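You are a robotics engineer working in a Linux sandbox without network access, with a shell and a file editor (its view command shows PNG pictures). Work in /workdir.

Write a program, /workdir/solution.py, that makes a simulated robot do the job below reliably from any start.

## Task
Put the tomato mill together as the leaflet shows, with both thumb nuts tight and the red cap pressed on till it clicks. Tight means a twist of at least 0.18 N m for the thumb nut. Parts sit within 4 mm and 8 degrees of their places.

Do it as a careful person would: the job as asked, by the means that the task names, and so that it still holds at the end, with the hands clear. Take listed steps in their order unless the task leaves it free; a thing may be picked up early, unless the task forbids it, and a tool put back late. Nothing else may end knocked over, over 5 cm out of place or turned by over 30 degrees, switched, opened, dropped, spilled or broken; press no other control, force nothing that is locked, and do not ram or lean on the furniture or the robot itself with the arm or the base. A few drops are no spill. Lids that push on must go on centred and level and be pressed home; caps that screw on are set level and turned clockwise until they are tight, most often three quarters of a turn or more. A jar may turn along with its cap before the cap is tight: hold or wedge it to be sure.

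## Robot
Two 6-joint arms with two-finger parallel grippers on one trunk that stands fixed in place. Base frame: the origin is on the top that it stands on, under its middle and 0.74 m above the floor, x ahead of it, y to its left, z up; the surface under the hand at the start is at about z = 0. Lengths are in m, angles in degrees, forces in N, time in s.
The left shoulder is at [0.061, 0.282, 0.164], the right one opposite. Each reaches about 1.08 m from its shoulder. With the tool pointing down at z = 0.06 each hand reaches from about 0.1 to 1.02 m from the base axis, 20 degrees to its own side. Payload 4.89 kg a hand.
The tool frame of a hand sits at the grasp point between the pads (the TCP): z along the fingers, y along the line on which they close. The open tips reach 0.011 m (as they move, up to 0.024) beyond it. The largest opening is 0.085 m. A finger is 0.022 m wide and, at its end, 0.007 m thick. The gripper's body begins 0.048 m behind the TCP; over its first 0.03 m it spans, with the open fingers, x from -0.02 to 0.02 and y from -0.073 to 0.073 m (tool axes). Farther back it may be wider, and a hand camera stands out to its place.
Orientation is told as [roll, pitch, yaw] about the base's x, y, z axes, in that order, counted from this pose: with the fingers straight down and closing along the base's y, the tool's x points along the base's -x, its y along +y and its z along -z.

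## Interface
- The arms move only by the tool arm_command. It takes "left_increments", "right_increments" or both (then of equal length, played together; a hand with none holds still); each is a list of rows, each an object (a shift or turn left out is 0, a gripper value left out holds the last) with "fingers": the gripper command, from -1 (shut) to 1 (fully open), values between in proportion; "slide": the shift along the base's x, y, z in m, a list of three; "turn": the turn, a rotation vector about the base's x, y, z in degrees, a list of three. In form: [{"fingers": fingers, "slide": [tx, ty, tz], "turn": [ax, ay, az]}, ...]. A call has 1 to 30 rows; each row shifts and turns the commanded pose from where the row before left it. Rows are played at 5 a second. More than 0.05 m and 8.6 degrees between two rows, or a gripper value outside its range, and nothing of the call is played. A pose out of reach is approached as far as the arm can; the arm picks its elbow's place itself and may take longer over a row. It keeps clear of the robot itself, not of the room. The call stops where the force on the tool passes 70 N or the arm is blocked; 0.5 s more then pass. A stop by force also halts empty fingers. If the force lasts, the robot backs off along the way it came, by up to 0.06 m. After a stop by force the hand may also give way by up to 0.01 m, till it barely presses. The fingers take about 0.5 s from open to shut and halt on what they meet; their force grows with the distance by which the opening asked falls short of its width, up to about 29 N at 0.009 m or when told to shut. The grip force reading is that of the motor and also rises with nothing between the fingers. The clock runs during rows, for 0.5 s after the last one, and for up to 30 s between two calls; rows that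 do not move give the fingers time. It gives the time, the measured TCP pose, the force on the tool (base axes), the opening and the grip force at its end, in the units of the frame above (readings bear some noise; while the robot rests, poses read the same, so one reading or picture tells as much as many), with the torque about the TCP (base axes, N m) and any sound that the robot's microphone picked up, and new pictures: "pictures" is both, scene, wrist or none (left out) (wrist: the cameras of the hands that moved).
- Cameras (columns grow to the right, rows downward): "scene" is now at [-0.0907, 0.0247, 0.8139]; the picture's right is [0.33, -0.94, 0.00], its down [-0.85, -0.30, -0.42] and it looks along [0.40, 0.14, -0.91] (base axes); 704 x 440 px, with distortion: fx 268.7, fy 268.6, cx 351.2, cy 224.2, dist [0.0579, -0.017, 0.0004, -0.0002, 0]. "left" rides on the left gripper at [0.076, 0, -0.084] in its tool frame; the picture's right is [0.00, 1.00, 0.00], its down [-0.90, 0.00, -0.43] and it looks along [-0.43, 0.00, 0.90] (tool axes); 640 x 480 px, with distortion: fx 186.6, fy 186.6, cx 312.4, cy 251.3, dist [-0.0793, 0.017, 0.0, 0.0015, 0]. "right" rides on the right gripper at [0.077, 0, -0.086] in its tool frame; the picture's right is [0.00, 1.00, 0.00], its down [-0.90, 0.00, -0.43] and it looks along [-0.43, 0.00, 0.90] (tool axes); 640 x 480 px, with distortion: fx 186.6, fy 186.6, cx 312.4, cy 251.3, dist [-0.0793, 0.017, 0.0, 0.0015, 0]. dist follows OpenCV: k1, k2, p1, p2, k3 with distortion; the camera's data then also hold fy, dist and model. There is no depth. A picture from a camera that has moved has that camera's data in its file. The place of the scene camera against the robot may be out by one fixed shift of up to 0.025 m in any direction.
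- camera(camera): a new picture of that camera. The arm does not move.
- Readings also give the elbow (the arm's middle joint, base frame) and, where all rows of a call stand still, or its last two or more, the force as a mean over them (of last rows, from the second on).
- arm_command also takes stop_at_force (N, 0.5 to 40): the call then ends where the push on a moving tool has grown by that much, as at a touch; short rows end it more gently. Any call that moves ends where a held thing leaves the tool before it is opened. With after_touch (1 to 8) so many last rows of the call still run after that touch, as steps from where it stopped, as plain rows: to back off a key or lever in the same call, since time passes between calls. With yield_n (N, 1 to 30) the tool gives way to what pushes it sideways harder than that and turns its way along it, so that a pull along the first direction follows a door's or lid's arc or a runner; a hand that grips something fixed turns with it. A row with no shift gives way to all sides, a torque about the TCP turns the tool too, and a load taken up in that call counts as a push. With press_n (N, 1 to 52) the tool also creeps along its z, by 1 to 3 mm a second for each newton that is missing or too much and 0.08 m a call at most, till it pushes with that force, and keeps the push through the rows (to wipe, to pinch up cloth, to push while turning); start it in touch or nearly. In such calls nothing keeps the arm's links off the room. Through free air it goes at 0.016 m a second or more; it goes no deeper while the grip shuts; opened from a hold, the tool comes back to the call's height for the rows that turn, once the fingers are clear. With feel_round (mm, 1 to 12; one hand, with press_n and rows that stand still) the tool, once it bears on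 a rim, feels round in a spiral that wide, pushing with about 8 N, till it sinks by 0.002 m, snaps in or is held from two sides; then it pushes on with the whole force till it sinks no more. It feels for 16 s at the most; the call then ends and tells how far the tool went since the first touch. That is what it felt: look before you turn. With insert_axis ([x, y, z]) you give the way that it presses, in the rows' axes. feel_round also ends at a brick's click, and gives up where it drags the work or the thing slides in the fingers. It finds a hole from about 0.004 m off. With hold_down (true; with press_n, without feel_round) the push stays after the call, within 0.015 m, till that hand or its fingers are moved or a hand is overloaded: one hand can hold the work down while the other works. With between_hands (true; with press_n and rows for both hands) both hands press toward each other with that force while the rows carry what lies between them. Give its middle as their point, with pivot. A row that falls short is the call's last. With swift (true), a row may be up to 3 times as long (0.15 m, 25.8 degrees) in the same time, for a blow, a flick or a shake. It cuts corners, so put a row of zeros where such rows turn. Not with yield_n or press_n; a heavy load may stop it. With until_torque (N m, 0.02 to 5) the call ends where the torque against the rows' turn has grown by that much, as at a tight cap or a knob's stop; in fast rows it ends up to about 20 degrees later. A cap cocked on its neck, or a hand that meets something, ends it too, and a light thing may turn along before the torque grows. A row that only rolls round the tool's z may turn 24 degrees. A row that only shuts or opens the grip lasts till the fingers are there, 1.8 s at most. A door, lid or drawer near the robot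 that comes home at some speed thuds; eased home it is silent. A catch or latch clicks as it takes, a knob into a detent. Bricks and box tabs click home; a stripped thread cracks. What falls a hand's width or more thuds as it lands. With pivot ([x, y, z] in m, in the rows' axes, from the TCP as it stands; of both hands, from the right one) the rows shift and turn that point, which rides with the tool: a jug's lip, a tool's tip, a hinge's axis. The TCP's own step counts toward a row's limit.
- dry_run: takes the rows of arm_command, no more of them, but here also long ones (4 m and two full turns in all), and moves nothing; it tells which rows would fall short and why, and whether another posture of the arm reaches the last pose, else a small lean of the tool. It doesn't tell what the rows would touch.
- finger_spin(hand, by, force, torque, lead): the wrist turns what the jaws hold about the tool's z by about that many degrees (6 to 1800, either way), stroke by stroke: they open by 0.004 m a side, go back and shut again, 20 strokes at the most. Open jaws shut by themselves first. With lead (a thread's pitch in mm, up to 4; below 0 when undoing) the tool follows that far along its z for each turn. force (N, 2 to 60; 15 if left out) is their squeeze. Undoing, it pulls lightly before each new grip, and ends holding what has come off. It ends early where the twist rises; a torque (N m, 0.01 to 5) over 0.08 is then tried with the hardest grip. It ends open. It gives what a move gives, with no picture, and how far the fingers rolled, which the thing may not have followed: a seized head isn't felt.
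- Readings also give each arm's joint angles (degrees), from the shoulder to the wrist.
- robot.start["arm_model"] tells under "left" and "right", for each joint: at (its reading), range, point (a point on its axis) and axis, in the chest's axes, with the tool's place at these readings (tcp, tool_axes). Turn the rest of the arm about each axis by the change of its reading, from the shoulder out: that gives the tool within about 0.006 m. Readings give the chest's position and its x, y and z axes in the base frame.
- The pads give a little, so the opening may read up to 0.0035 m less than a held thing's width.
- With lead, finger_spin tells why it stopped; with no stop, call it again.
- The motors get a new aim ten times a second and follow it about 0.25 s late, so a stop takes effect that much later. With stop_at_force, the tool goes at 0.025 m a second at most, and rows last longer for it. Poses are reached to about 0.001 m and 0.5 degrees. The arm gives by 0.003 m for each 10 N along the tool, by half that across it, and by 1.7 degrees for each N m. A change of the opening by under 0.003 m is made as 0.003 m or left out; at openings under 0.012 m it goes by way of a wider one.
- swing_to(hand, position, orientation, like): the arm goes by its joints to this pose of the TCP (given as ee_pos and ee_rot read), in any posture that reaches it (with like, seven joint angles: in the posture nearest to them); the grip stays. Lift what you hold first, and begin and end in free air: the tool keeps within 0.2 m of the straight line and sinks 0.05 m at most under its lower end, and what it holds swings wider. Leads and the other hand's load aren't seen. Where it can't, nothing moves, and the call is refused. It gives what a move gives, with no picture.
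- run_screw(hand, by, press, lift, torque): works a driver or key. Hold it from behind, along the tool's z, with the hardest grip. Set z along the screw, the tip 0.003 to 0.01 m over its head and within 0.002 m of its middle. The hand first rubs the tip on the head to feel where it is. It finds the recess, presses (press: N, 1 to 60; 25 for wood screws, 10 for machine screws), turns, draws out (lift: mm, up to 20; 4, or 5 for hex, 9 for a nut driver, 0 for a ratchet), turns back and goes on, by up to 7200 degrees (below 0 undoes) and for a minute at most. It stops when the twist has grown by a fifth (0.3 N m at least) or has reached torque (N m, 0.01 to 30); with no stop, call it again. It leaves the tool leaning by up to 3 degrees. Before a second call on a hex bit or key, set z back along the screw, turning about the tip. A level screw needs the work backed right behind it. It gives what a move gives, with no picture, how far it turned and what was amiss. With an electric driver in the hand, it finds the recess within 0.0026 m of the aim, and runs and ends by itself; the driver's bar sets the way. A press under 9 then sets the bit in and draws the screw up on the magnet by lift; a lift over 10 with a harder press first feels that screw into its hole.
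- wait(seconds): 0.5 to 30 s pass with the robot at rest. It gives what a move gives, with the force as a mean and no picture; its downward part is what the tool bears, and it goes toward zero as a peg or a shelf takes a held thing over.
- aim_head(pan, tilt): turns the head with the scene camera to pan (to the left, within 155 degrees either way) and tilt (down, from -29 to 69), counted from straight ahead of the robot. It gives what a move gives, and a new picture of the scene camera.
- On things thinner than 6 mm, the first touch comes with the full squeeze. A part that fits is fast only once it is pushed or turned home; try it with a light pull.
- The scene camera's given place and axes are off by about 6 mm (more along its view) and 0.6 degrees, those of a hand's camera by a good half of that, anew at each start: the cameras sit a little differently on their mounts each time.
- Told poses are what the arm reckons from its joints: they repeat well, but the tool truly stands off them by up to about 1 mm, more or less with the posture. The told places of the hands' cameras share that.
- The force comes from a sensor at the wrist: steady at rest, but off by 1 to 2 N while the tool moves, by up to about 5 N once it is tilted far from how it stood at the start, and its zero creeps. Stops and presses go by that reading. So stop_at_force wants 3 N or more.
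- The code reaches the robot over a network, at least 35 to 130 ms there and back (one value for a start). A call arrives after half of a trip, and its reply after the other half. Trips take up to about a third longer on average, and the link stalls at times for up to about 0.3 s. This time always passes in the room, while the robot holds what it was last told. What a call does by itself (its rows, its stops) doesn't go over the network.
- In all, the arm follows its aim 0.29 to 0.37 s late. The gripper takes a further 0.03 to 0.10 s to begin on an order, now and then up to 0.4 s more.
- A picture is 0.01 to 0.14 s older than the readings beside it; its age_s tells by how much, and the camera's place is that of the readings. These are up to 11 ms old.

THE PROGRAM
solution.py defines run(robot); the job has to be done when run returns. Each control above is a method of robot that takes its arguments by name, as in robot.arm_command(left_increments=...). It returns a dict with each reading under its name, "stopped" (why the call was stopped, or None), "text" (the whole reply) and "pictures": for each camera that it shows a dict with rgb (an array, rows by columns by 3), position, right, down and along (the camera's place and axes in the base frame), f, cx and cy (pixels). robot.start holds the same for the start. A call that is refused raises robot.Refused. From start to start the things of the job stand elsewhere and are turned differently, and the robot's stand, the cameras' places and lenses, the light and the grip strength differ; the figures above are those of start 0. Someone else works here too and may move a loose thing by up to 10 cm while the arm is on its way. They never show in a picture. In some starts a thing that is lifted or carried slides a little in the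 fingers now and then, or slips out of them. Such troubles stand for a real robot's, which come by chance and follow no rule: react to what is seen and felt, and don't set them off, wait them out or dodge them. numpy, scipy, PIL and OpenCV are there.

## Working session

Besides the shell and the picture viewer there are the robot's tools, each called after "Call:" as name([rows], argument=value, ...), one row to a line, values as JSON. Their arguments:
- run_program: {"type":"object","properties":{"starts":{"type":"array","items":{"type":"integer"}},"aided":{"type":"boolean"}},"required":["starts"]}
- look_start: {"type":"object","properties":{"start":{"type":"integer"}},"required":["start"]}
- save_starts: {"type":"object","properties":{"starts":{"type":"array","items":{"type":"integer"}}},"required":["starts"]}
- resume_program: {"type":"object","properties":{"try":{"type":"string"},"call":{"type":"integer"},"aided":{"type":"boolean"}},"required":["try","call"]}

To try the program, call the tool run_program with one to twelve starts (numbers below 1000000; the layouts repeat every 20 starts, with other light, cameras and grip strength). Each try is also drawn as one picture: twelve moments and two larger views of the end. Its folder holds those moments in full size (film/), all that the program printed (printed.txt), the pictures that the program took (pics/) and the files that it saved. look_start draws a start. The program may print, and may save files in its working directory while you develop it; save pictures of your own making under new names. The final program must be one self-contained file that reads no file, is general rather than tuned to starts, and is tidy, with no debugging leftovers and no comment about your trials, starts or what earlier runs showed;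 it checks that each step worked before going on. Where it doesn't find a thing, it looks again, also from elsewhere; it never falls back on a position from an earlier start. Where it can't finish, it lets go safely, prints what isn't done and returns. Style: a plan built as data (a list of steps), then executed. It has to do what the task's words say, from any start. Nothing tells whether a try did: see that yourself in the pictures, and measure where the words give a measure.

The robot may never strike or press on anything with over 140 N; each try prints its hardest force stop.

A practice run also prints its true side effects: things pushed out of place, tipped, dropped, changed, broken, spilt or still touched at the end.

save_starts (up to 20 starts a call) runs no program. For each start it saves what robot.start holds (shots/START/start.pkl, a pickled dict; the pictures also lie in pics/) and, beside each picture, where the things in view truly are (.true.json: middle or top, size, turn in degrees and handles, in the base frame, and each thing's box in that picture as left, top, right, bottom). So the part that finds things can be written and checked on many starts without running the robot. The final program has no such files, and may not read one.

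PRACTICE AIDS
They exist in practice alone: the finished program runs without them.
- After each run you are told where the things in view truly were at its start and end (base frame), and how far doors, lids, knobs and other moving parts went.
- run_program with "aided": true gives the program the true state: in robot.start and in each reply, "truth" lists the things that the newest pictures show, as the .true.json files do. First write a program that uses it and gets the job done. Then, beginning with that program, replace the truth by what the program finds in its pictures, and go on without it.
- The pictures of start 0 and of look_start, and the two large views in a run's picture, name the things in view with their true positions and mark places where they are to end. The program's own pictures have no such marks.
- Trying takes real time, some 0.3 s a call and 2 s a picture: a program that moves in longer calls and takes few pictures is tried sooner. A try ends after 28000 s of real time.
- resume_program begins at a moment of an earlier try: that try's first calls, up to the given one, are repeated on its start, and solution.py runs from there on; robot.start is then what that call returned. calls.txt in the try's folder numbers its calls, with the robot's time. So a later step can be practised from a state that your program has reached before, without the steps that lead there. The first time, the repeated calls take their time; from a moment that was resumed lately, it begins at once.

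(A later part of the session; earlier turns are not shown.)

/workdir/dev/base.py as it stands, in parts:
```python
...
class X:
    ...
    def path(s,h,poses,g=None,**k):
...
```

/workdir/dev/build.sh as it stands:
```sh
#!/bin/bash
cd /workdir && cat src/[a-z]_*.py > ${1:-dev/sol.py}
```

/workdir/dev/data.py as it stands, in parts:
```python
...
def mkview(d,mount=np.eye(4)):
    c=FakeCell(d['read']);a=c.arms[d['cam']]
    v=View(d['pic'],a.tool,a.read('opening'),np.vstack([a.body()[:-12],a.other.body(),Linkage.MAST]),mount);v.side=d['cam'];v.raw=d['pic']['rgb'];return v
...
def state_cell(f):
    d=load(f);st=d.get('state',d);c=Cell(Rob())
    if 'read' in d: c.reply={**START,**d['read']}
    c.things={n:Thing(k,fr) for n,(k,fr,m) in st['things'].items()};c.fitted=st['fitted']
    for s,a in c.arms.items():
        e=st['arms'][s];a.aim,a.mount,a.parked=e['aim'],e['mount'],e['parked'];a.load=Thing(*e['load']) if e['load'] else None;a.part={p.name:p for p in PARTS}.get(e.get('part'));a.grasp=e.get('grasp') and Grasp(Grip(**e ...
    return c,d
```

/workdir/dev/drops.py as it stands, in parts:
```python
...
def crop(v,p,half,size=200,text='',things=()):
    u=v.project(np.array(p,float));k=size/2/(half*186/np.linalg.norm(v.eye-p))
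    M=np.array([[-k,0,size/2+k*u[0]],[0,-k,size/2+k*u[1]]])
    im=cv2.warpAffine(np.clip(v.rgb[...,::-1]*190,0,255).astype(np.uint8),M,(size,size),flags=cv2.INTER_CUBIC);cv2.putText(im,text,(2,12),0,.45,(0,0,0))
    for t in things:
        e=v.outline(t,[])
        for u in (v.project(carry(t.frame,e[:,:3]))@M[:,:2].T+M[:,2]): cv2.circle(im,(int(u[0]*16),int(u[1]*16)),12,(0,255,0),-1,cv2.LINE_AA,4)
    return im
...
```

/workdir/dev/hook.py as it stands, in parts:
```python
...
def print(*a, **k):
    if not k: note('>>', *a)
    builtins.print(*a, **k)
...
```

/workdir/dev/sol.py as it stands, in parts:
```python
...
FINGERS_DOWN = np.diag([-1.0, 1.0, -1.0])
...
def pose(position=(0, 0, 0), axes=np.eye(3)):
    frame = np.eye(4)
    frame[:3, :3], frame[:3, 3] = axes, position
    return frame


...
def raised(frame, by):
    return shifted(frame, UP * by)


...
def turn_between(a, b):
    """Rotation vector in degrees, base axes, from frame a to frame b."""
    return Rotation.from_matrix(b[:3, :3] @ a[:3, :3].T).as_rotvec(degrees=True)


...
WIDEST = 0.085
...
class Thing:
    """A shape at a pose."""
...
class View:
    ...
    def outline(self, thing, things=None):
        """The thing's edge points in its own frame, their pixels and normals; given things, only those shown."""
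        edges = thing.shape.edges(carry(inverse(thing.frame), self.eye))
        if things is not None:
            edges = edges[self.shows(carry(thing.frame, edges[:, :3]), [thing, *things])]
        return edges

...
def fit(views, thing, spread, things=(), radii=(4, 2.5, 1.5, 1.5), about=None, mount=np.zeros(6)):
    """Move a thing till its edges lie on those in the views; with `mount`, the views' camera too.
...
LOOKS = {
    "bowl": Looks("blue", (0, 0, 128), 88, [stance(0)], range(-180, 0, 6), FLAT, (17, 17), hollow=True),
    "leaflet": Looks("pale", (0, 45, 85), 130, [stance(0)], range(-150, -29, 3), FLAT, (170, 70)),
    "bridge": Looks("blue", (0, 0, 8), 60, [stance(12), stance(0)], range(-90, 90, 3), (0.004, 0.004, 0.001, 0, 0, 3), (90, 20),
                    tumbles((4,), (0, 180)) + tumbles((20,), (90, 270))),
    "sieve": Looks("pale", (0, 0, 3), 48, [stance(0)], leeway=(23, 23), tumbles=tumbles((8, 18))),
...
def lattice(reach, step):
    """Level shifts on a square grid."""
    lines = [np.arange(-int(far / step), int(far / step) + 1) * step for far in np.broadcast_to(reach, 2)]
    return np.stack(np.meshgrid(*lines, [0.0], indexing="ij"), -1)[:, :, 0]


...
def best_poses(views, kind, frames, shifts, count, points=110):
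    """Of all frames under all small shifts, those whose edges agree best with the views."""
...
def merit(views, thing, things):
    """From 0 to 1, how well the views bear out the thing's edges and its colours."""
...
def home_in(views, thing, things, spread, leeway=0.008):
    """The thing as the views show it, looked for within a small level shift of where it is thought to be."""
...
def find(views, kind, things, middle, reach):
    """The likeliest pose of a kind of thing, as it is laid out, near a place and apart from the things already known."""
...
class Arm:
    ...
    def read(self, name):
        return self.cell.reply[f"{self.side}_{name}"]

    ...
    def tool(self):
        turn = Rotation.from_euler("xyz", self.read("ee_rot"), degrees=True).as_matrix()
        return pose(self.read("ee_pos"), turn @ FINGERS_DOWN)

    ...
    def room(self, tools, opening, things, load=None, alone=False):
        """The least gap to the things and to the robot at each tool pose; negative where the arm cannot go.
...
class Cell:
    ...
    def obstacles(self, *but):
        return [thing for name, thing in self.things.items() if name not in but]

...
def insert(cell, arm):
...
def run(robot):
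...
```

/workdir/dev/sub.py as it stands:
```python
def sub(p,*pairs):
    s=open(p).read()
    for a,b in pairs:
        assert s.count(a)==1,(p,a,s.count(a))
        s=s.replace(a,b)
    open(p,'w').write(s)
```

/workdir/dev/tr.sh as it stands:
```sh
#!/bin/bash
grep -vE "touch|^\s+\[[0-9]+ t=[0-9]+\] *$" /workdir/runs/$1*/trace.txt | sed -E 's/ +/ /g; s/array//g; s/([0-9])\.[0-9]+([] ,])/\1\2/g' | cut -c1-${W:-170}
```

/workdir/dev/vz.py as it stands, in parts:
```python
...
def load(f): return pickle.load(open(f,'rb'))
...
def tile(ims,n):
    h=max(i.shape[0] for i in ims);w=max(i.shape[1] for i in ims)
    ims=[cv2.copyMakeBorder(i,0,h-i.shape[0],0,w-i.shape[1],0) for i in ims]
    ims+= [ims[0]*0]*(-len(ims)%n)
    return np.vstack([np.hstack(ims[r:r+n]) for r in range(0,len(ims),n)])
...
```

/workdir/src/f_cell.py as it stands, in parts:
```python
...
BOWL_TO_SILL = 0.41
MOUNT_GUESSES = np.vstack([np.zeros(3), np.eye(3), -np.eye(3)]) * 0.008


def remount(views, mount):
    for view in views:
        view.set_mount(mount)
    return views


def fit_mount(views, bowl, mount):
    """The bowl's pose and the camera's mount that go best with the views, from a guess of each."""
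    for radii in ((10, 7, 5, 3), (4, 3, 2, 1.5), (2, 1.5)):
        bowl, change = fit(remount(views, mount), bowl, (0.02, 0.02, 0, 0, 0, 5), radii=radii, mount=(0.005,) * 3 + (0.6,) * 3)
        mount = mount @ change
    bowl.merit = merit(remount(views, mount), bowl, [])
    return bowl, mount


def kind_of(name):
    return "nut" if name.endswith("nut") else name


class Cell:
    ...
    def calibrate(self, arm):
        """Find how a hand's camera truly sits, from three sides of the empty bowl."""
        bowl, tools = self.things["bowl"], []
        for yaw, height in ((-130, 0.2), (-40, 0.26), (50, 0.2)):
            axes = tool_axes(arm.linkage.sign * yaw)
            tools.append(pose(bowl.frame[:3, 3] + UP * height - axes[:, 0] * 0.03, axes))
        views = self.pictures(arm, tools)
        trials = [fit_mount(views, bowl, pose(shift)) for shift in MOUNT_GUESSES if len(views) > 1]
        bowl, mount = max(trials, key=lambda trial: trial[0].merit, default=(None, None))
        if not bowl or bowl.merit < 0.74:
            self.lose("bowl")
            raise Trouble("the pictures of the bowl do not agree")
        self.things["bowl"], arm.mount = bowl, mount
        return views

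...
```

View /workdir/v/a.png

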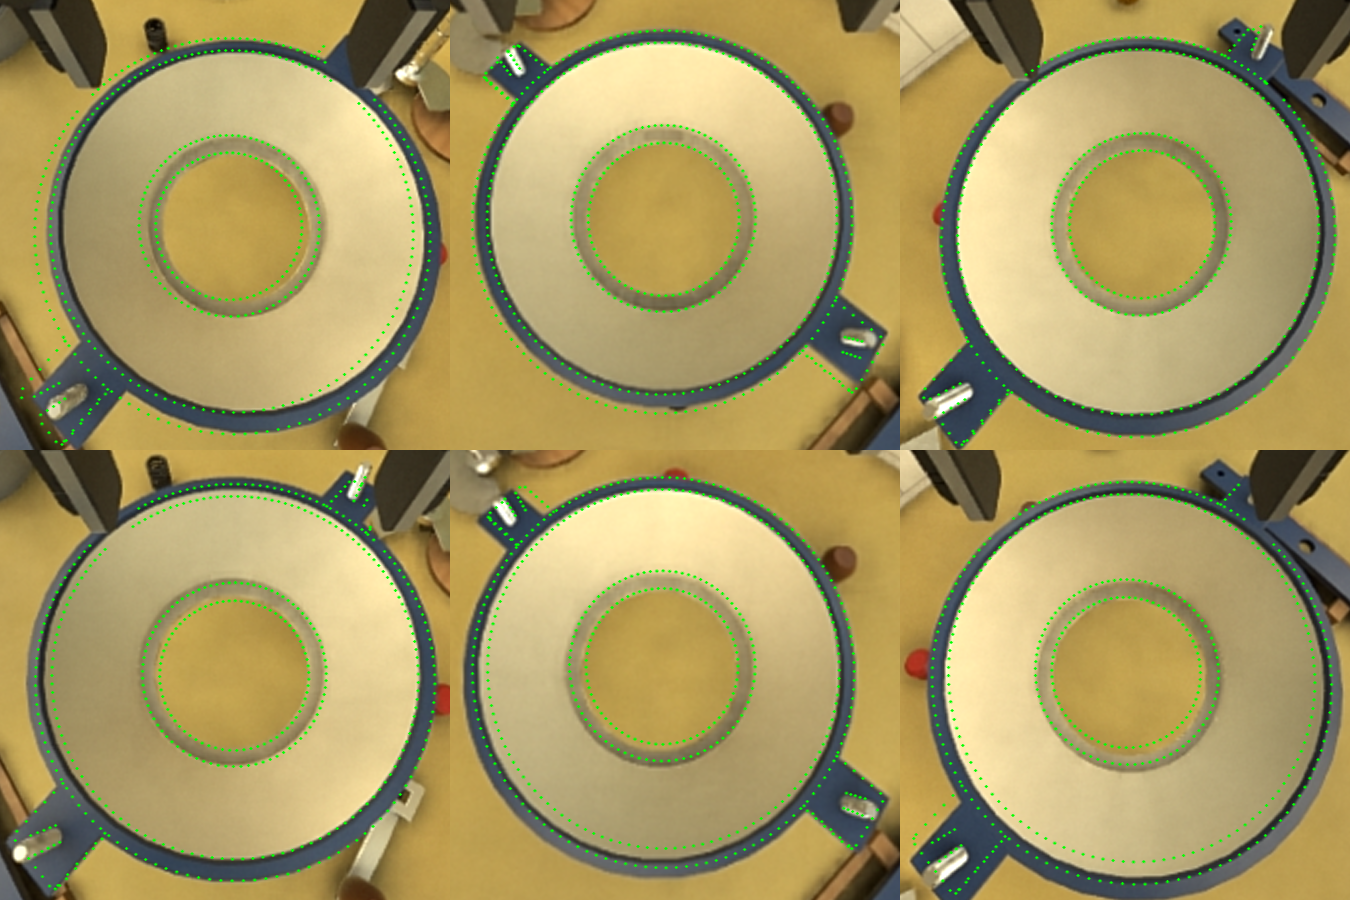

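```bash
cd /workdir; python3 - <<'E'
import sys;sys.path.insert(0,'dev')
from sub import sub
s=open('src/f_cell.py').read();i=s.index('def fit_mount');j=s.index('def kind_of')
s=s[:i]+'''def fit_mount(views, bowl):
    """The bowl's pose and the camera's mount that go best with the views: first from where each alone shows the bowl."""
    slopes, places = [], []
    for view in remount(views, np.eye(4)):
        frame = bowl.frame
        for reach in (0.027, 0.007):
            frames = [raised(frame, z) for z in np.linspace(-reach, reach, 13)]
            frame = best_poses([view], "bowl", frames, lattice(reach, reach / 18).reshape(-1, 3), 1, 250)[0]
        slopes.append(np.c_[np.eye(3, 2), -view.told[:3, :3]])
        places.append(frame[:3, 3])
    x, y, *shift = np.linalg.lstsq(np.vstack(slopes), np.concatenate(places), rcond=None)[0]
    bowl, mount = Thing("bowl", pose((x, y, 0), bowl.frame[:3, :3])), pose(shift)
    for radii in ((4, 3, 2, 1.5), (3, 2, 1.5, 1.5), (2, 1.5)):
        bowl, change = fit(remount(views, mount), bowl, (0.02, 0.02, 0, 0, 0, 5), radii=radii, mount=(0.005,) * 3 + (0.6,) * 3)
        mount = mount @ change
    bowl.merit = merit(remount(views, mount), bowl, [])
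    return bowl, mount


'''+s[j:]
open('src/f_cell.py','w').write(s)
sub('src/f_cell.py',("MOUNT_GUESSES = np.vstack([np.zeros(3), np.eye(3), -np.eye(3)]) * 0.008\n",""),
('''        trials = [fit_mount(views, bowl, pose(shift)) for shift in MOUNT_GUESSES if len(views) > 1]
        bowl, mount = max(trials, key=lambda trial: trial[0].merit, default=(None, None))
''','''        bowl, mount = fit_mount(views, bowl) if len(views) > 1 else (None, None)
'''))
E
dev/build.sh; cd dev; cat > t_cal.py <<'E'
from data import *
from multiprocessing import Pool
np.set_printoptions(precision=1,suppress=True,linewidth=200)
def one(run):
    fs=sorted(glob.glob(f'/workdir/runs/{run}/s0*.pkl'));out=run[-3:]
    for a in (3,10) if run.endswith('93') else (3,9):
        ds=[load(f) for f in fs[a:a+3]];t0=time.time()
        if 'bowl' not in ds[0]['state']['things']: continue
        vs=[mkview(d) for d in ds];bowl=Thing('bowl',ds[0]['state']['things']['bowl'][1])
        b,m=fit_mount(vs,bowl)
        old=load(fs[12])['state']['arms'][ds[0]['cam']]['mount']
        T=[t for t in ds[0]['truth'] or [] if t['name']=='mill bowl']
        out+=' | m%.0f %s %s d%.1f e%.1f %.0fs'%(b.merit*100,m[:3,3]*1000,turn_between(np.eye(4),m),np.linalg.norm((m-old)[:3,3])*1000,np.linalg.norm(b.frame[:2,3]-T[0]['centre'][:2])*1000 if T else -1,time.time()-t0)
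    return out
if __name__=='__main__':
    rs=[os.path.basename(p) for a in sys.argv[1:] for p in sorted(glob.glob('/workdir/runs/%s*'%a))]
    with Pool(2) as p:
        for l in p.imap(one,rs): print(l,flush=True)
E
python3 t_cal.py 029 028 027 | sed -E 's/ +/ /g'
```

```text
100 | m88 [-1.9 1.3 -8.2] [-0.1 0.3 0.2] d0.1 e0.8 1s | m88 [-2.8 -2.8 -0.3] [-0.1 0.2 0.2] d0.2 e0.7 1s
101 | m88 [ 1.8 -0.8 -2.2] [-0.1 0.1 0.4] d0.1 e0.2 1s | m86 [-1.4 4.7 -2.7] [-0.2 0.3 0.3] d0.1 e0.5 1s
t90 | m87 [ 0. -1.8 4.7] [-0.4 -0.1 0. ] d0.0 e0.3 1s | m87 [ 3.1 -2.5 -6.3] [-0. -0. -0.] d0.1 e0.5 1s
t91 | m87 [-4. 2. -0.4] [-0.6 0.1 0.1] d0.0 e1.1 1s | m83 [ 1.5 0.9 -9.1] [-0.1 0.2 0.3] d0.0 e0.6 1s
t92 | m87 [-0. 3.3 0.5] [-0.4 0.5 0.2] d0.0 e0.1 1s | m87 [1.3 1.4 3.5] [ 0. -0. 0.1] d0.0 e0.8 1s
t93 | m87 [5.5 3.7 0.9] [-0.5 0.3 -0.1] d6.7 e0.6 1s | m87 [5.5 3.9 0.9] [-0.4 0.2 0.1] d6.8 e0.7 1s
t94 | m87 [-2.7 1.5 6.7] [-0.4 0.3 0.1] d0.0 e0.7 1s | m85 [-0.2 3.3 -0.4] [ 0.2 -0.1 0. ] d0.0 e0.7 1s
t95 | m87 [1.5 1.9 0.6] [ 0.3 0.1 -0.1] d0.0 e0.5 1s | m86 [ 0.5 3.6 -4.9] [0. 0.1 0. ] d0.1 e0.2 1s
t96 | m86 [-1.1 1.7 0.4] [ 0.3 0. -0.1] d0.1 e0.2 1s | m85 [-2.4 1.8 -0.8] [-0.5 0.3 0.6] d0.0 e1.0 1s
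t97 | m88 [ 0. 0.6 -1.9] [ 0. -0.2 -0.1] d0.0 e0.5 1s | m86 [ 2.3 2.2 -4.1] [ 0.2 -0.1 -0. ] d0.0 e0.4 1s
t98 | m86 [-1.2 0.2 4.1] [-0. 0.2 0.1] d0.1 e0.2 1s | m85 [1.1 0.5 1.9] [-0.1 -0. -0.1] d0.0 e0.3 1s
t99 | m88 [-0.5 -1.2 0.2] [-0.7 -0. -0.1] d0.0 e0.9 1s | m87 [-3.5 -1.3 -0.7] [-0.1 0.2 0.1] d0.1 e0.1 1s
t78 | m86 [-1.8 2.1 4.7] [-0.2 0.3 0.3] d0.1 e0.3 1s | m86 [ 0.8 -0.4 -7.5] [-0.3 0.1 -0.3] d0.1 e0.4 1s
t79 | m87 [-1.5 -3.4 -6.3] [-0. -0.1 -0.1] d0.1 e0.8 1s | m88 [-1.1 -1.9 1.8] [-0.2 0.2 0.3] d0.1 e0.2 1s
t80 | m88 [-0.2 5.9 -0.8] [-0.2 0.4 0.1] d0.0 e0.7 1s | m87 [-1.1 -2.3 -0.5] [-0.4 0.5 0.2] d0.0 e0.3 1s
t81 | m85 [ 0.1 -3.2 -1.2] [-0.1 0.1 0.2] d0.1 e0.3 1s | m84 [ 2.7 -1.4 -3.7] [-0.3 -0.3 0.1] d0.1 e0.6 1s
t82 | m86 [-1.2 -0.6 0.5] [-0.3 0.3 0.1] d0.0 e1.0 1s | m84 [-0.5 0.9 10.2] [0.1 0.7 0.3] d10.2 e0.1 1s
t83 | m87 [ 1. -3.3 -4. ] [-0.3 0.5 0.3] d0.1 e0.5 1s | m86 [ 0.4 -1.1 1.3] [-0.3 -0.1 -0.1] d0.0 e1.1 1s
t84 | m88 [ 2.1 -1.3 -3.1] [0.2 0.3 0. ] d0.0 e0.7 1s | m87 [-1.6 -1.5 -0.9] [-0.1 -0. -0.1] d0.0 e0.5 1s
t85 | m89 [-1. -1.1 -5.1] [ 0. -0. -0.1] d0.0 e0.2 1s | m86 [ 0. 3. -0.5] [-0.2 0.2 0.1] d0.0 e0.3 1s
t86 | m84 [ 0.7 -0.3 1.6] [-0.5 0.5 0.2] d0.0 e0.5 1s | m86 [-0.1 0.4 -1.5] [-0.2 0.1 0.3] d0.1 e0.8 1s
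t87 | m86 [ 0.2 0.5 -3.5] [-0.3 0.1 0.1] d0.0 e0.7 1s | m84 [ 3. -1.3 0.8] [-0.2 0.2 0.3] d0.1 e0.3 1s
t88 | m86 [ 2.6 2.9 -7.4] [-0.1 0.1 -0.3] d0.1 e0.6 1s | m87 [ 2.2 1.1 -0.4] [-0.4 0.3 0.2] d0.1 e0.6 1s
t89 | m87 [ 0.9 1.4 -6.7] [-0.3 0.7 0.3] d0.0 e0.6 1s | m84 [-2.9 0.5 -4.3] [0.4 0.3 0.1] d0.0 e0.9 1s
t66 | m86 [ 1.4 0.2 -2.8] [-0.1 -0.4 -0. ] d0.1 e0.4 1s | m85 [ 2. -1.9 -3.3] [-0.2 -0.2 -0.1] d0.0 e0.5 1s
t67 | m87 [-0.1 2. 7.8] [0.1 0.1 0.3] d0.1 e0.4 1s | m84 [-1. 1.5 0.8] [0.1 0.4 0.1] d0.0 e0.8 1s
t68 | m84 [ 0.3 -2.3 -7.9] [-0.3 0.1 -0.1] d0.0 e0.3 1s | m85 [0.4 2.8 0.1] [ 0.2 -0.2 -0.2] d0.0 e1.0 1s
t69 | m88 [2.8 0.2 2.8] [-0.4 0.2 0.2] d0.1 e0.5 1s | m87 [-2. -0.9 1.8] [-0.3 0.4 -0.1] d0.1 e0.5 1s
t70 | m88 [-0.4 -1.6 5.7] [-0.2 0.3 -0.1] d0.1 e0.3 1s | m85 [-1.7 1.2 2.3] [-0.2 0.3 0.2] d0.0 e0.7 1s
t71 | m78 [ 1.1 -0.2 4.5] [-0. 0.3 0.3] d0.1 e0.4 1s | m85 [-0.4 -1.2 1.2] [ 0.3 -0.2 0.1] d0.1 e0.8 1s
t72 | m87 [-0.1 -1.2 -4.1] [0.1 0.1 0.1] d0.0 e0.9 1s | m82 [1.6 0.5 8. ] [0. 0.1 0. ] d0.1 e0.2 1s
t73 | m86 [-0.5 2.8 -2.5] [-0.2 0.3 0.3] d0.1 e1.4 1s | m85 [ 0.1 1.8 -0.4] [ 0. -0. -0.1] d0.0 e1.2 1s
t74 | m87 [-0.2 -0.4 1. ] [-0.6 0.8 0.4] d0.0 e0.4 1s | m86 [ 0.5 -0.7 -3. ] [-0.2 0. 0. ] d0.0 e0.6 1s
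t75 | m88 [-3.9 1.8 1.3] [-0. 0.1 0.1] d0.0 e0.3 1s | m88 [-2.4 -1.9 -1.5] [-0.3 0.3 0.2] d0.0 e0.9 1s
t76 | m86 [-5.2 0.2 5. ] [-0. 0.2 0.1] d0.1 e0.6 1s | m86 [-1. 1.2 5.8] [-0.2 0.2 0.1] d0.0 e0.6 1s
t77 | m87 [1.7 0. 1.6] [ 0.2 0.2 -0. ] d0.0 e0.8 1s | m86 [-0.7 1.4 -0.6] [-0.3 0.1 0.2] d0.0 e0.8 1s
```

```bash
cd /workdir; dev/tr.sh 029_start94 | sed -n '1,/first crank.*between/p' | cut -c1-330; dev/tr.sh 029_start94 | grep -A8 "between"
```

```text
[34] survey cpu 28 bowl [291. -0. 0.] m0.85; leaflet [513. 21. 0.] m0.88; bridge [ 370. -187. 12.] m0.77; bridge holder [ 370. -187. 0.] m0.00; paddle [369. 246. 14.] m0.
[34] grasp spring left (0, 0, 21) turn 240 lean 0 cost 0 slant -0 depth 10.0
[37] recheck spring [414 100 0. ] yaw 0 tilt 0 m0.87
[41] picked spring opening 21 t=112 held [ 0 0 -34 ] yaw 119 tilt 0.1
=== DROPPED spring t=118
[57] fallen? spring at [ 271 -147 28. ] views 3 -> [ 287 -158 30] yaw 150 tilt 92 m0.44
[63] fallen? spring at [ 409 -180 12. ] views 3 -> [ 420 -184 10] yaw 160 tilt 90 m0.07
[78] fallen? spring at [ 445 -192 12. ] views 3 -> [ 432 -184 9] yaw -20 tilt 70 m0.10
[85] fallen? spring at [ 349 -162 12. ] views 3 -> [ 328 -152 10] yaw -20 tilt 90 m0.05
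[111] fallen? spring at [ 85 -306 12. ] views 3 -> [ 87 -311 2] yaw 61 tilt 22 m0.16
[117] fallen? spring at [ 112 -234 12. ] views 3 -> [ 162 -271 24] yaw -155 tilt 71 m0.12
[117] search spring [ 287 -158 30] yaw 150 tilt 92 m0.44
 truth [(([ 272., -150., 30.]), 89)]
[117] grasp spring left (0, 0, 21) turn 180 lean -135 cost 20 slant -43 depth 3 FALLEN
[120] recheck spring [ 287 -158 30] yaw 150 tilt 92 m0.54
[124] picked spring opening 20 t=330 held [21 0 -5] yaw -179 tilt 135.3
 [128 t=339] left hand out of reach, approached as far as the arm can: row 2 (row 2: joint 3 at its end (1 is at the shoulder); short by 0 m and 0 degrees)
[128] set_down spring [ 198 -279 10] yaw 120 tilt 90 tool tilt 45
[141] fallen? spring at [ 190 -264 12. ] views 3 -> [ 182 -250 10] yaw -60 tilt 92 m0.70
[141] search spring [ 182 -250 10] yaw -60 tilt 92 m0.70
 truth [(([ 190., -264., 10.]), 90)]
[141] grasp spring left (0, 0, 21) turn 0 lean 72 cost 10 slant -21 depth 1 FALLEN
[144] recheck spring [ 181 -250 10] yaw -60 tilt 92 m0.57
[149] picked spring opening 20 t=383 held [-25 0 -29] yaw -0 tilt 71.9
[153] set_down spring [ 200 -320 10] yaw -30 tilt 89 tool tilt 18
[165] fallen? spring at [ 214 -327 12. ] views 3 -> [ 200 -321 9] yaw -27 tilt 88 m0.71
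[165] search spring [ 200 -321 9] yaw -27 tilt 88 m0.71
 truth [(([ 215., -329., 10.]), 90)]
[165] grasp spring left (0, 0, 21) turn 180 lean -63 cost 4 slant 26 depth 1 FALLEN
[169] recheck spring [ 200 -320 9] yaw -27 tilt 88 m0.86
[174] picked spring opening 20 t=437 held [ 23 0 -32] yaw -179 tilt 63.1
[179] set_down spring [ 200 -318 -0] yaw 179 tilt 0 tool tilt 63
[192] fallen? spring at [ 202 -318 12. ] views 3 -> [ 201 -318 0. ] yaw 0 tilt 0 m0.86
[192] search spring [ 201 -318 0. ] yaw 0 tilt 0 m0.86
 truth [(([ 201., -318., 16.]), 0)]
[192] grasp spring left (0, 0, 21) turn 270 lean 0 cost 0 slant -0 depth 10.0
[195] recheck spring [ 201 -318 0. ] yaw 0 tilt 0 m0.85
[200] picked spring opening 20 t=498 held [ 0 -0 -35. ] yaw 90 tilt 0.3
=== RESULT spring True t=498
[205] set_down spring [ 199 -321 -0 ] yaw -30 tilt 0 tool tilt 0
[205] grasp first nut left (0, 0, 10.5) turn 300 lean 0 cost 0 slant -0 depth 6.0
[207] recheck first nut [ 315 -280 0. ] yaw 0 tilt 0 m0.65
[211] picked first nut opening 25 t=518 held [ -0 0 -28 ] yaw 59 tilt 0.2
 [212 t=519] heard: thud
=== DROPPED first nut t=519
[226] fallen? nut at [ 316 -267 12. ] views 3 -> [ 318 -269 0. ] yaw 0 tilt 0 m0.65
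[226] search first nut [ 318 -269 0. ] yaw 0 tilt 0 m0.65
 truth [(([ 384., -329., 8.]), 0), (([ 318., -270., 8.]), 0)]
[226] grasp first nut left (0, 0, 10.5) turn 300 lean 0 cost 0 slant -0 depth 6.0
[229] recheck first nut [ 317 -269 0. ] yaw 0 tilt 0 m0.65
[233] picked first nut opening 25 t=563 held [ -0 0 -29. ] yaw 60 tilt 0.1
=== RESULT first nut True t=563
[238] set_down first nut [ 280 -400 0 ] yaw 0 tilt 0 tool tilt 0
[238] grasp crank left (68, 0, 28) turn 210 lean 0 cost 1 slant -0 depth 10.0
>> Trouble in 'first crank': the crank is not where it was.
[254] fallen? crank at [ 153 -273 28. ] views 3 -> [ 122 -334 0. ] yaw 65 tilt 0 m0.62
[254] search crank [ 122 -334 0. ] yaw 65 tilt 0 m0.62
 truth [(([ 136., -303., 23.]), 0)]
[254] grasp crank left (68, 0, 28) turn 225 lean 0 cost 2 slant -0 depth 10.0
[257] recheck crank [ 122 -335 0. ] yaw 65 tilt 0 m0.62
[261] picked crank opening 24 t=619 held [ 47 -47 -42] yaw 135 tilt 0.2
[265] set_down crank [ 519 -401 23] yaw 89 tilt 0 tool tilt 0
[265] grasp crank right (0, 0, 6) turn 180 lean 0 cost 1 slant 0 depth 2 FALLEN
[274] recheck crank [ 518 -399 23] yaw 87 tilt 0 m0.35
>> Trouble in 'first crank': the crank is not between the fingers.
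>> Trouble in 'first crank': the crank is not between the fingers.
[278] grasp cap right (0, 0, 8) turn 60 lean 0 cost 0 slant -0 depth 5.5
[281] recheck cap [251 314 0. ] yaw 0 tilt 0 m0.76
[286] picked cap opening 21 t=678 held [ -0 0. -26 ] yaw -60 tilt 0.2
=== DROPPED cap t=685
[303] fallen? cap at [ 325 -363 12. ] views 3 -> [ 334 -361 10] yaw -168 tilt 86 m0.59
[303] search cap [ 334 -361 10] yaw -168 tilt 86 m0.59
 truth [(([ 326., -363., 11.]), 85)]
[303] grasp cap left (0, 0, 8) turn 180 lean -72 cost 7 slant 14 depth 5 FALLEN
```

```bash
cd /workdir; W=250 dev/tr.sh 029_start98 | sed -n '/DROPPED spring/,$p' | grep -v recheck
```

```text
=== DROPPED spring t=121
[59] fallen? spring at [122 5 12. ] views 3 -> [129 -10 10] yaw 140 tilt 90 m0.62
[59] search spring [129 -10 10] yaw 140 tilt 90 m0.62
 truth [(([117., 0., 11.]), 90)]
>> Trouble in 'again spring': no hand can take the spring.
[73] fallen? spring at [116 -0 12. ] views 3 -> [129 -10 10] yaw 140 tilt 90 m0.63
[73] search spring [129 -10 10] yaw 140 tilt 90 m0.63
 truth [(([117., 0., 11.]), 90)]
>> Trouble in 'again spring': no hand can take the spring.
[87] fallen? spring at [116 -0 12. ] views 3 -> [103 11 9] yaw -42 tilt 88 m0.61
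[87] search spring [103 11 9] yaw -42 tilt 88 m0.61
 truth [(([117., 0., 11.]), 90)]
[87] grasp spring left (0, 0, 21) turn 180 lean -54 cost 5 slant 35 depth 1 FALLEN
[96] picked spring opening 20 t=244 held [ 19 0 -34] yaw -179 tilt 54.2
[101] set_down spring [320 360 -1] yaw -150 tilt 0 tool tilt 54
[113] fallen? spring at [320 359 12. ] views 3 -> [375 353 28. ] yaw 160 tilt 90 m0.11
[120] fallen? spring at [405 44 92. ] views 3 -> None
[134] fallen? spring at [377 353 12. ] views 3 -> [377 353 0. ] yaw 0 tilt 0 m0.85
[134] search spring [377 353 0. ] yaw 0 tilt 0 m0.85
 truth []
[134] grasp spring left (0, 0, 21) turn 15 lean 0 cost 0 slant -0 depth 10.0
[141] picked spring opening 21 t=350 held [ -0 0 -34 ] yaw -15 tilt 0.3
=== RESULT spring True t=350
[146] set_down spring [359 399 -0 ] yaw -0 tilt 0 tool tilt 0
[146] grasp first nut left (0, 0, 10.5) turn 285 lean 0 cost 0 slant -0 depth 6.0
>> Trouble in 'first first nut': the first nut is not where it was.
[163] fallen? nut at [ 155 -249 12. ] views 3 -> [ 156 -249 0. ] yaw 0 tilt 0 m0.63
[163] search first nut [ 156 -249 0. ] yaw 0 tilt 0 m0.63
 truth []
[163] grasp first nut left (0, 0, 10.5) turn 330 lean 0 cost 1 slant -0 depth 6.0
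[171] picked first nut opening 23 t=411 held [ -0 0 -28 ] yaw 29 tilt 0.1
 [173 t=417] heard: thud
=== DROPPED first nut t=417
[188] fallen? nut at [461 20 12. ] views 3 -> [464 18 15] yaw -16 tilt 178 m0.61
[188] search first nut [464 18 15] yaw -16 tilt 178 m0.61
 truth []
[188] grasp first nut right (0, 0, 10.5) turn 210 lean -162 cost 27 slant 16 depth 1 FALLEN
[201] picked first nut opening 23 t=490 held [ -0 -0 -12] yaw 149 tilt 161.9
[205] set_down first nut [ 479 -280 15] yaw 99 tilt 179 tool tilt 18
[217] fallen? nut at [ 479 -279 12. ] views 3 -> [ 479 -280 15 ] yaw -42 tilt 178 m0.57
[217] search first nut [ 479 -280 15 ] yaw -42 tilt 178 m0.57
 truth []
[217] grasp first nut right (0, 0, 10.5) turn 0 lean -153 cost 19 slant 29 depth 1 FALLEN
[225] picked first nut opening 23 t=546 held [ -1 0 -13] yaw 0 tilt 152.9
[229] set_down first nut [ 481 -280 16] yaw -60 tilt 90 tool tilt 63
[241] fallen? nut at [ 476 -270 12. ] views 3 -> [ 480 -280 11] yaw 118 tilt 87 m0.44
[241] fallen? nut at [ 749 -429 12. ] views 0 -> None
[255] fallen? nut at [533 -48 12. ] views 3 -> [506 -10 11] yaw 120 tilt 90 m0.01
[255] fallen? nut at [ 749 -471 28. ] views 0 -> None
[274] fallen? nut at [ 368 -288 12. ] views 3 -> [ 356 -283 0. ] yaw 0 tilt 0 m0.65
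[274] search first nut [ 356 -283 0. ] yaw 0 tilt 0 m0.65
 truth []
[274] grasp first nut left (0, 0, 10.5) turn 300 lean 0 cost 2 slant -0 depth 6.0
>> Trouble in 'again first nut': the first nut is not where it was.
[291] fallen? nut at [ 473 -273 12. ] views 3 -> [ 479 -280 12] yaw 117 tilt 90 m0.43
[297] fallen? nut at [323 74 28. ] views 3 -> [313 80 32] yaw 160 tilt 109 m0.06
[309] fallen? nut at [423 -63 140. ] views 3 -> [439 -29 31] yaw 100 tilt 109 m0.00
[320] fallen? nut at [ 602 -639 12. ] views 3 -> None
[328] fallen? nut at [ 749 -639 28. ] views 0 -> None
[328] fallen? nut at [749 200 28. ] views 0 -> None
[328] search first nut [ 479 -280 12] yaw 117 tilt 90 m0.43
 truth []
[328] grasp first nut right (0, 0, 10.5) turn 180 lean -63 cost 4 slant 27 depth 4 FALLEN
[336] picked first nut opening 23 t=818 held [ 13 0 -24] yaw 179 tilt 63.0
[340] set_down first nut [ 478 -280 6] yaw 120 tilt 0 tool tilt 63
[352] fallen? nut at [ 476 -279 12. ] views 3 -> [ 478 -280 0. ] yaw 0 tilt 0 m0.59
[352] search first nut [ 478 -280 0. ] yaw 0 tilt 0 m0.59
 truth []
[352] grasp first nut right (0, 0, 10.5) turn 0 lean 0 cost 0 slant -0 depth 6.0
[360] picked first nut opening 25 t=870 held [ -0 -0 -28. ] yaw -0 tilt 0.2
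=== RESULT first nut True t=870
[365] set_down first nut [ 479 -279 -0 ] yaw 0 tilt 0 tool tilt 0
[365] grasp crank left (0, 0, 6) turn 180 lean 0 cost 1 slant -0 depth 4.5
[379] picked crank opening 24 t=918 held [ -0 0 -25. ] yaw 179 tilt 0.2
=== DROPPED crank t=925
[401] fallen? crank at [156 314 12. ] views 3 -> [228 293 12] yaw -172 tilt 89 m0.58
[401] search crank [228 293 12] yaw -172 tilt 89 m0.58
 truth []
[401] grasp crank right (68, 0, 28) turn 105 lean -99 cost 15 slant -9 depth 1 FALLEN
[409] picked crank opening 24 t=1000 held [27 65 -0] yaw -105 tilt 98.9
[413] set_down crank [200 400 29] yaw -30 tilt 89 tool tilt 9
[426] fallen? crank at [251 353 12. ] views 3 -> [190 394 11] yaw -10 tilt 88 m0.56
[426] search crank [190 394 11] yaw -10 tilt 88 m0.56
 truth []
[426] grasp crank right (68, 0, 28) turn 90 lean -72 cost 6 slant 16 depth 5 FALLEN
[434] picked crank opening 25 t=1058 held [ 32 67 -28 ] yaw -90 tilt 71.9
[438] set_down crank [239 401 6 ] yaw -89 tilt 18 tool tilt 53
[451] fallen? crank at [244 332 28. ] views 3 -> [241 401 0. ] yaw -87 tilt 0 m0.61
[451] search crank [241 401 0. ] yaw -87 tilt 0 m0.61
 truth []
[451] grasp crank right (0, 0, 6) turn 180 lean 9 cost 1 slant 9 depth 3.1
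[459] picked crank opening 24 t=1112 held [ -2 -0 -26] yaw 179 tilt 9.1
=== RESULT crank True t=1112
[464] set_down crank [239 399 0] yaw -60 tilt 0 tool tilt 9
[464] grasp cap right (0, 0, 8) turn 90 lean 0 cost 0 slant -0 depth 5.5
[470] picked cap opening 21 t=1133 held [ 0 0 -27 ] yaw -90 tilt 0.3
=== DROPPED cap t=1140
[486] fallen? cap at [488 128 12. ] views 3 -> [488 128 17] yaw 115 tilt 177 m0.80
[486] search cap [488 128 17] yaw 115 tilt 177 m0.80
 truth []
[486] grasp cap right (0, 0, 8) turn 30 lean -144 cost 18 slant 36 depth 4 FALLEN
[494] picked cap opening 21 t=1185 held [ -2 -0 -12] yaw -29 tilt 143.9
[498] set_down cap [ 240 -320 17] yaw -59 tilt 90 tool tilt 54
 [499 t=1199] stops so far: 1 / stopped in row 7 (right hand): the arm was blocked (arm near the robot's body)
 truth []
>> Trouble in 'again cap': the right arm was stopped on its way.
 [508 t=1218] right hand out of reach, approached as far as the arm can: row 24 (row 24: the arm would meet the robot's body; short by 0 m and 5 degrees) / stops so far: 1
 truth []
>> Trouble in 'again cap': the right arm was stopped on its way.
 [517 t=1236] right hand out of reach, approached as far as the arm can: row 24 (row 24: the arm would meet the robot's body; short by 0 m and 5 degrees) / stops so far: 1
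 truth []
>> Trouble in 'again cap': the right arm was stopped on its way.
 [526 t=1254] right hand out of reach, approached as far as the arm can: row 24 (row 24: the arm would meet the robot's body; short by 0 m and 5 degrees) / stops so far: 1
 truth []
>> Trouble in 'again cap': the right arm was stopped on its way.
=== RESULT cap False t=1254
```

```bash
cd /workdir; for s in 98 99 101 94 91; do echo == $s; grep "survey" runs/029_start$s/trace.txt | sed -E 's/ +/ /g; s/\.([] ])/\1/g'; W=200 dev/tr.sh 029_start$s | grep -B2 -A4 "not where" | grep -v "survey"; done; grep -h -A2 FALLEN runs/029*/trace.txt | grep recheck | awk '{print substr($3,1,2) substr($NF,3)}' | sort | tr '\n' ' '; sed -n '/^49[5-9]/p;/^50[0-9]/p' runs/029_start98/log.txt | sed -E 's/ +/ /g' | cut -c1-200
```

```text
== 98
[34] survey cpu 34 bowl [340 -0 0] m0.85; leaflet [ 572 -130 0] m0.90; bridge [ 343 -188 13] m0.76; bridge holder [ 343 -188 0] m0.00; paddle [471 325 1] m0.60; sieve [230 222 0] m0.79; spring [339 335 0] m0.79; first nut [ 157 -250 0] m0.58; second nut [ 356 -282 0] m0.56; cap [492 115 0] m0.70; crank [ 280 -381 0] m0.51; paddle holder [435 206 0] m0.57
[146] set_down spring [359 399 -0 ] yaw -0 tilt 0 tool tilt 0
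[146] grasp first nut left (0, 0, 10.5) turn 285 lean 0 cost 0 slant -0 depth 6.0
>> Trouble in 'first first nut': the first nut is not where it was.
[163] fallen? nut at [ 155 -249 12. ] views 3 -> [ 156 -249 0. ] yaw 0 tilt 0 m0.63
[163] search first nut [ 156 -249 0. ] yaw 0 tilt 0 m0.63
 truth []
[163] grasp first nut left (0, 0, 10.5) turn 330 lean 0 cost 1 slant -0 depth 6.0
--
 truth []
[274] grasp first nut left (0, 0, 10.5) turn 300 lean 0 cost 2 slant -0 depth 6.0
>> Trouble in 'again first nut': the first nut is not where it was.
[291] fallen? nut at [ 473 -273 12. ] views 3 -> [ 479 -280 12] yaw 117 tilt 90 m0.43
[297] fallen? nut at [323 74 28. ] views 3 -> [313 80 32] yaw 160 tilt 109 m0.06
[309] fallen? nut at [423 -63 140. ] views 3 -> [439 -29 31] yaw 100 tilt 109 m0.00
[320] fallen? nut at [ 602 -639 12. ] views 3 -> None
== 99
[34] survey cpu 27 bowl [240 -50 0] m0.87; leaflet [511 39 0] m0.88; bridge [ 366 -235 10] m0.76; bridge holder [ 366 -235 0] m0.00; paddle [377 189 7] m0.62; sieve [180 207 0] m0.81; spring [114 73 0] m0.81; first nut [ 132 -199 0] m0.68; second nut [ 69 -276 0] m0.58; cap [378 301 0] m0.68; crank [ 176 -501 0] m0.54; paddle holder [334 194 0] m0.51
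[120] set_down spring [479 400 -0 ] yaw -0 tilt 0 tool tilt 0
[120] grasp first nut left (0, 0, 10.5) turn 285 lean 0 cost 0 slant -0 depth 6.0
>> Trouble in 'first first nut': the first nut is not where it was.
[138] fallen? nut at [ 131 -196 12. ] views 3 -> [ 132 -198 0. ] yaw 0 tilt 0 m0.63
[138] search first nut [ 132 -198 0. ] yaw 0 tilt 0 m0.63
 truth [(([ 133., -198., 8.]), 0), (([ 69., -276., 8.]), 0)]
[138] grasp first nut left (0, 0, 10.5) turn 345 lean 0 cost 1 slant -0 depth 6.0
== 101
[34] survey cpu 28 bowl [340 49 0] m0.86; leaflet [617 36 0] m0.91; bridge [ 348 -129 12] m0.78; bridge holder [ 348 -129 0] m0.00; paddle [503 357 1] m0.60; sieve [246 406 0] m0.76; crank [575 106 0] m0.62; spring [204 139 0] m0.81; first nut [ 329 -259 0] m0.70; second nut [561 -46 0] m0.61; cap [311 223 0] m0.79; paddle holder [473 255 0] m0.65
=== RESULT cap False t=692
[306] grasp second nut right (0, 0, 10.5) turn 30 lean 0 cost 0 slant -0 depth 6.0
>> Trouble in 'first second nut': the second nut is not where it was.
[323] fallen? nut at [560 -46 12. ] views 3 -> [561 -47 0. ] yaw 0 tilt 0 m0.61
[323] search second nut [561 -47 0. ] yaw 0 tilt 0 m0.61
 truth [(([ 278., -282., 8.]), 0), (([562., -47., 8.]), 0)]
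[323] grasp second nut right (0, 0, 10.5) turn 345 lean 0 cost 1 slant -0 depth 6.0
== 94
[34] survey cpu 28 bowl [291 -0 0] m0.85; leaflet [513 21 0] m0.88; bridge [ 370 -187 12] m0.77; bridge holder [ 370 -187 0] m0.00; paddle [369 246 14] m0.60; sieve [116 212 0] m0.80; crank [ 84 -307 0] m0.56; spring [413 99 0] m0.79; first nut [ 315 -280 0] m0.59; second nut [ 383 -328 0] m0.56; cap [252 314 0] m0.74; paddle holder [370 247 0] m0.59
[238] set_down first nut [ 280 -400 0 ] yaw 0 tilt 0 tool tilt 0
[238] grasp crank left (68, 0, 28) turn 210 lean 0 cost 1 slant -0 depth 10.0
>> Trouble in 'first crank': the crank is not where it was.
[254] fallen? crank at [ 153 -273 28. ] views 3 -> [ 122 -334 0. ] yaw 65 tilt 0 m0.62
[254] search crank [ 122 -334 0. ] yaw 65 tilt 0 m0.62
 truth [(([ 136., -303., 23.]), 0)]
[254] grasp crank left (68, 0, 28) turn 225 lean 0 cost 2 slant -0 depth 10.0
== 91
[34] survey cpu 38 bowl [344 148 0] m0.83; leaflet [590 88 0] m0.82; bridge [275 -30 14] m0.74; bridge holder [275 -30 0] m0.00; sieve [154 271 0] m0.75; crank [459 74 0] m0.70; spring [364 531 0] m0.68; first nut [ 341 -133 0] m0.61; second nut [ 450 -163 0] m0.60; cap [243 449 0] m0.62; paddle [497 421 -0] m0.45; paddle holder [404 380 0] m0.63
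 truth [(([ 450., -163., 8.]), 0), (([ 213., -334., 12.]), 90)]
[127] grasp first nut left (0, 0, 10.5) turn 315 lean 0 cost 2 slant -0 depth 6.0
>> Trouble in 'again first nut': the first nut is not where it was.
[145] fallen? nut at [ 214 -332 12. ] views 3 -> [ 206 -330 11] yaw -32 tilt 91 m0.36
[151] fallen? nut at [271 195 12. ] views 3 -> [249 193 132] yaw -80 tilt 90 m0.10
[159] fallen? nut at [ 757 -488 12. ] views 0 -> None
[159] fallen? nut at [ 754 -284 12. ] views 0 -> None
ca.54 ca.66 ca.67 ca.68 ca.69 ca.69 ca.69 ca.75 ca.79 cr.31 cr.31 cr.32 cr.35 cr.35 cr.39 cr.40 cr.43 cr.45 cr.47 cr.48 cr.48 cr.51 cr.53 cr.54 cr.56 fi.28 fi.35 fi.46 fi.47 fi.51 fi.56 fi.57 fi.60 se.36 sp.54 sp.57 sp.64 sp.71 sp.79 sp.81 sp.81 sp.81 sp.83 sp.83 sp.84 sp.85 sp.85 sp.86 sp.86 sp.89 495 1191.6 r 21 d [-233.39 -457.85 -21.83] [45.77 77.38 5.17] at [ 250. -325.5 46.6] [0.2, 54.0, -29.7] F [-0.8, -0.4, 0.2] M [0.05, -0.08, -0.03] op 21.8 {}
496 1194.9 r 25 d [ 0. 0. -50.] [0. 0. 0.] at [ 250.4 -325.7 23.5] [0.2, 53.9, -29.7] F [-0.7, -0.5, 1.6] M [0.01, -0.19, -0.07] op 21.8 {'stop_at_force': 3}
497 1196.0 r 1 d [0. 0. 0.] [0. 0. 0.] at [ 250.4 -325.8 23.5] [0.2, 53.9, -29.7] F [-0.9, -1.1, 1.2] M [0.06, -0.2, -0.12] op 33.9 {}
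498 1197.1 r 2 d [ 35.01 -20.17 29.46] [0. 0. 0.] at [ 285.3 -346.1 53.2] [0.2, 53.8, -29.7] F [-0.8, -0.3, 0.8] M [-0.02, -0.14, -0.03] op 33.9 {}
499 1199.1 r 14 d [-42.05 58.36 197.04] [-46.7 -16.73 -80.64] at [ 271.4 -322.1 168.6] [0.1, 33.3, -60.4] F [-1.2, -1.0, 0.9] M [0.06, -0.14, -0.09] op 85.0 {}
500 1200.0 r 1 d [0. 0. 0.] [0. 0. 0.] at [ 271.8 -322.3 168.4] [0.0, 33.3, -60.3] F [-1.2, -1.3, 1.2] M [0.08, -0.14, -0.1] op 85.0 {}
501 1201.2 r 3 d [ 0. 0. 56.4] [0. 0. 0.] at [ 271.4 -322.2 224.6] [0.1, 33.2, -60.3] F [-1.2, -1.4, 0.7] M [0.15, -0.16, -0.11] op 85.0 {}
502 1204.0 r 10 d [-28.05 34.59 25. ] [-32.18 -2.47 -50.03] at [ 242.9 -287.7 249.6] [-0.1, 0.2, -110.3] F [-0.2, -0.6, 0.3] M [0.11, -0.01, 0.02] op 85.0 {}
504 1207.0 r 11 d [-33.32 -8.63 0. ] [ 0. 0. 70.] at [ 210.3 -296.7 249.7] [0.0, -0.1, -40.3] F [-0.1, -0.2, 1.3] M [0.04, 0.02, 0.03] op 85.0 {}
506 1211.7 r 19 d [ 22.57 -49.47 0. ] [ 0. 0. 130.] at [ 232.9 -345.9 249.4] [-0.1, -0.2, 89.5] F [-0.7, -0.8, 0.4] M [0.14, -0.07, 0.03] op 85.0 {}
508 1217.8 r 27 d [ -27.17 77.48 -161.27] [ 0. 0. -194.38] at [ 209.9 -276.6 152.8] [0.0, -0.2, -85.1] F [-0.3, -0.8, 1.3] M [0.11, -0.02, 0.06] op 85.0 {}
509 1218.7 r 1 d [0. 0. 0.] [0. 0. 0.] at [ 209.9 -276.6 153. ] [0.0, -0.1, -85.0] F [0.0, -0.8, 1.3] M [0.12, 0.02, 0.05] op 85.0 {}
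```

```bash
cd /workdir/dev; cat > t_re.py <<'E'
from data import *
from drops import crop
np.set_printoptions(precision=1,suppress=True,linewidth=200)
ims=[]
for run,n,name in (('029_start98',146,'first nut'),('029_start99',120,'first nut'),('029_start101',306,'second nut'),('029_start94',238,'crank')):
    f=[f for f in sorted(glob.glob(f'/workdir/runs/{run}/s0*.pkl')) if int(f[-8:-4])>n][0]
    c,d=state_cell(f);v=mkview(d,d['state']['arms'][d['cam']]['mount']);t=c.things[name]
    g=home_in([v],t,c.obstacles(name),LOOKS[t.kind].spread);o=find([v],t.kind,c.obstacles(name),t.middle,.15)
    print(f[-20:],g.frame[:3,3]*1e3,g.merit,o and (o.frame[:3,3]*1e3,o.merit),len(v.outline(g,c.obstacles(name))),len(v.outline(g)),v.tool[:3,3]*1e3)
    ims+=[cv2.resize(np.clip(v.rgb[...,::-1]*190,0,255).astype(np.uint8),(400,300)),crop(v,t.middle,t.shape.extent*2,300,'',[g])]
ims=[np.hstack(ims[i:i+2]) for i in range(0,len(ims),2)]
cv2.imwrite('/workdir/v/a.png',tile(ims,2))
c,d=state_cell('/workdir/runs/029_start98/s0506.pkl');a=c.arms['right']
for p,y,l in (((271.4,-322.1,168.6),-60.4,33.3),((209.9,-276.6,152.8),-85.1,0),((210.3,-296.7,249.7),-40,0)):
    T=pose(np.array(p)/1e3,Rotation.from_euler('xyz',(0,l,y),degrees=True).as_matrix()@FINGERS_DOWN);print(a.room([T],WIDEST,[])*1e3)
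E
python3 t_re.py
```

```text
29_start98/s0149.pkl [ 158.4 -254.6    0. ] 0.2203565695441052 None 77 154 [ 156.4 -248.9   79.9]
29_start99/s0123.pkl [ 134. -203.    0.] 0.3157455033472292 (array([ 134., -203.,    0.]), np.float64(0.31581434970021627)) 77 154 [ 132.6 -198.8   80.3]
9_start101/s0309.pkl [567.5 -45.3   0. ] 0.3355614171911927 (array([567.1, -45.6,   0. ]), np.float64(0.3233773527182606)) 77 154 [561.9 -43.9  80.1]
29_start94/s0240.pkl [  91.8 -315.     0. ] 0.022726093042404128 None 167 280 [ 102.9 -241.6   94.1]Traceback (most recent call last):
  File "/workdir/dev/t_re.py", line 13, in <module>
    c,d=state_cell('/workdir/runs/029_start98/s0506.pkl');a=c.arms['right']
        ~~~~~~~~~~^^^^^^^^^^^^^^^^^^^^^^^^^^^^^^^^^^^^^^^
  File "/workdir/dev/data.py", line 68, in state_cell
    d=load(f);st=d.get('state',d);c=Cell(Rob())
  File "/workdir/dev/vz.py", line 2, in load
    def load(f): return pickle.load(open(f,'rb'))
                                    ~~~~^^^^^^^^
FileNotFoundError: [Errno 2] No such file or directory: '/workdir/runs/029_start98/s0506.pkl'
```

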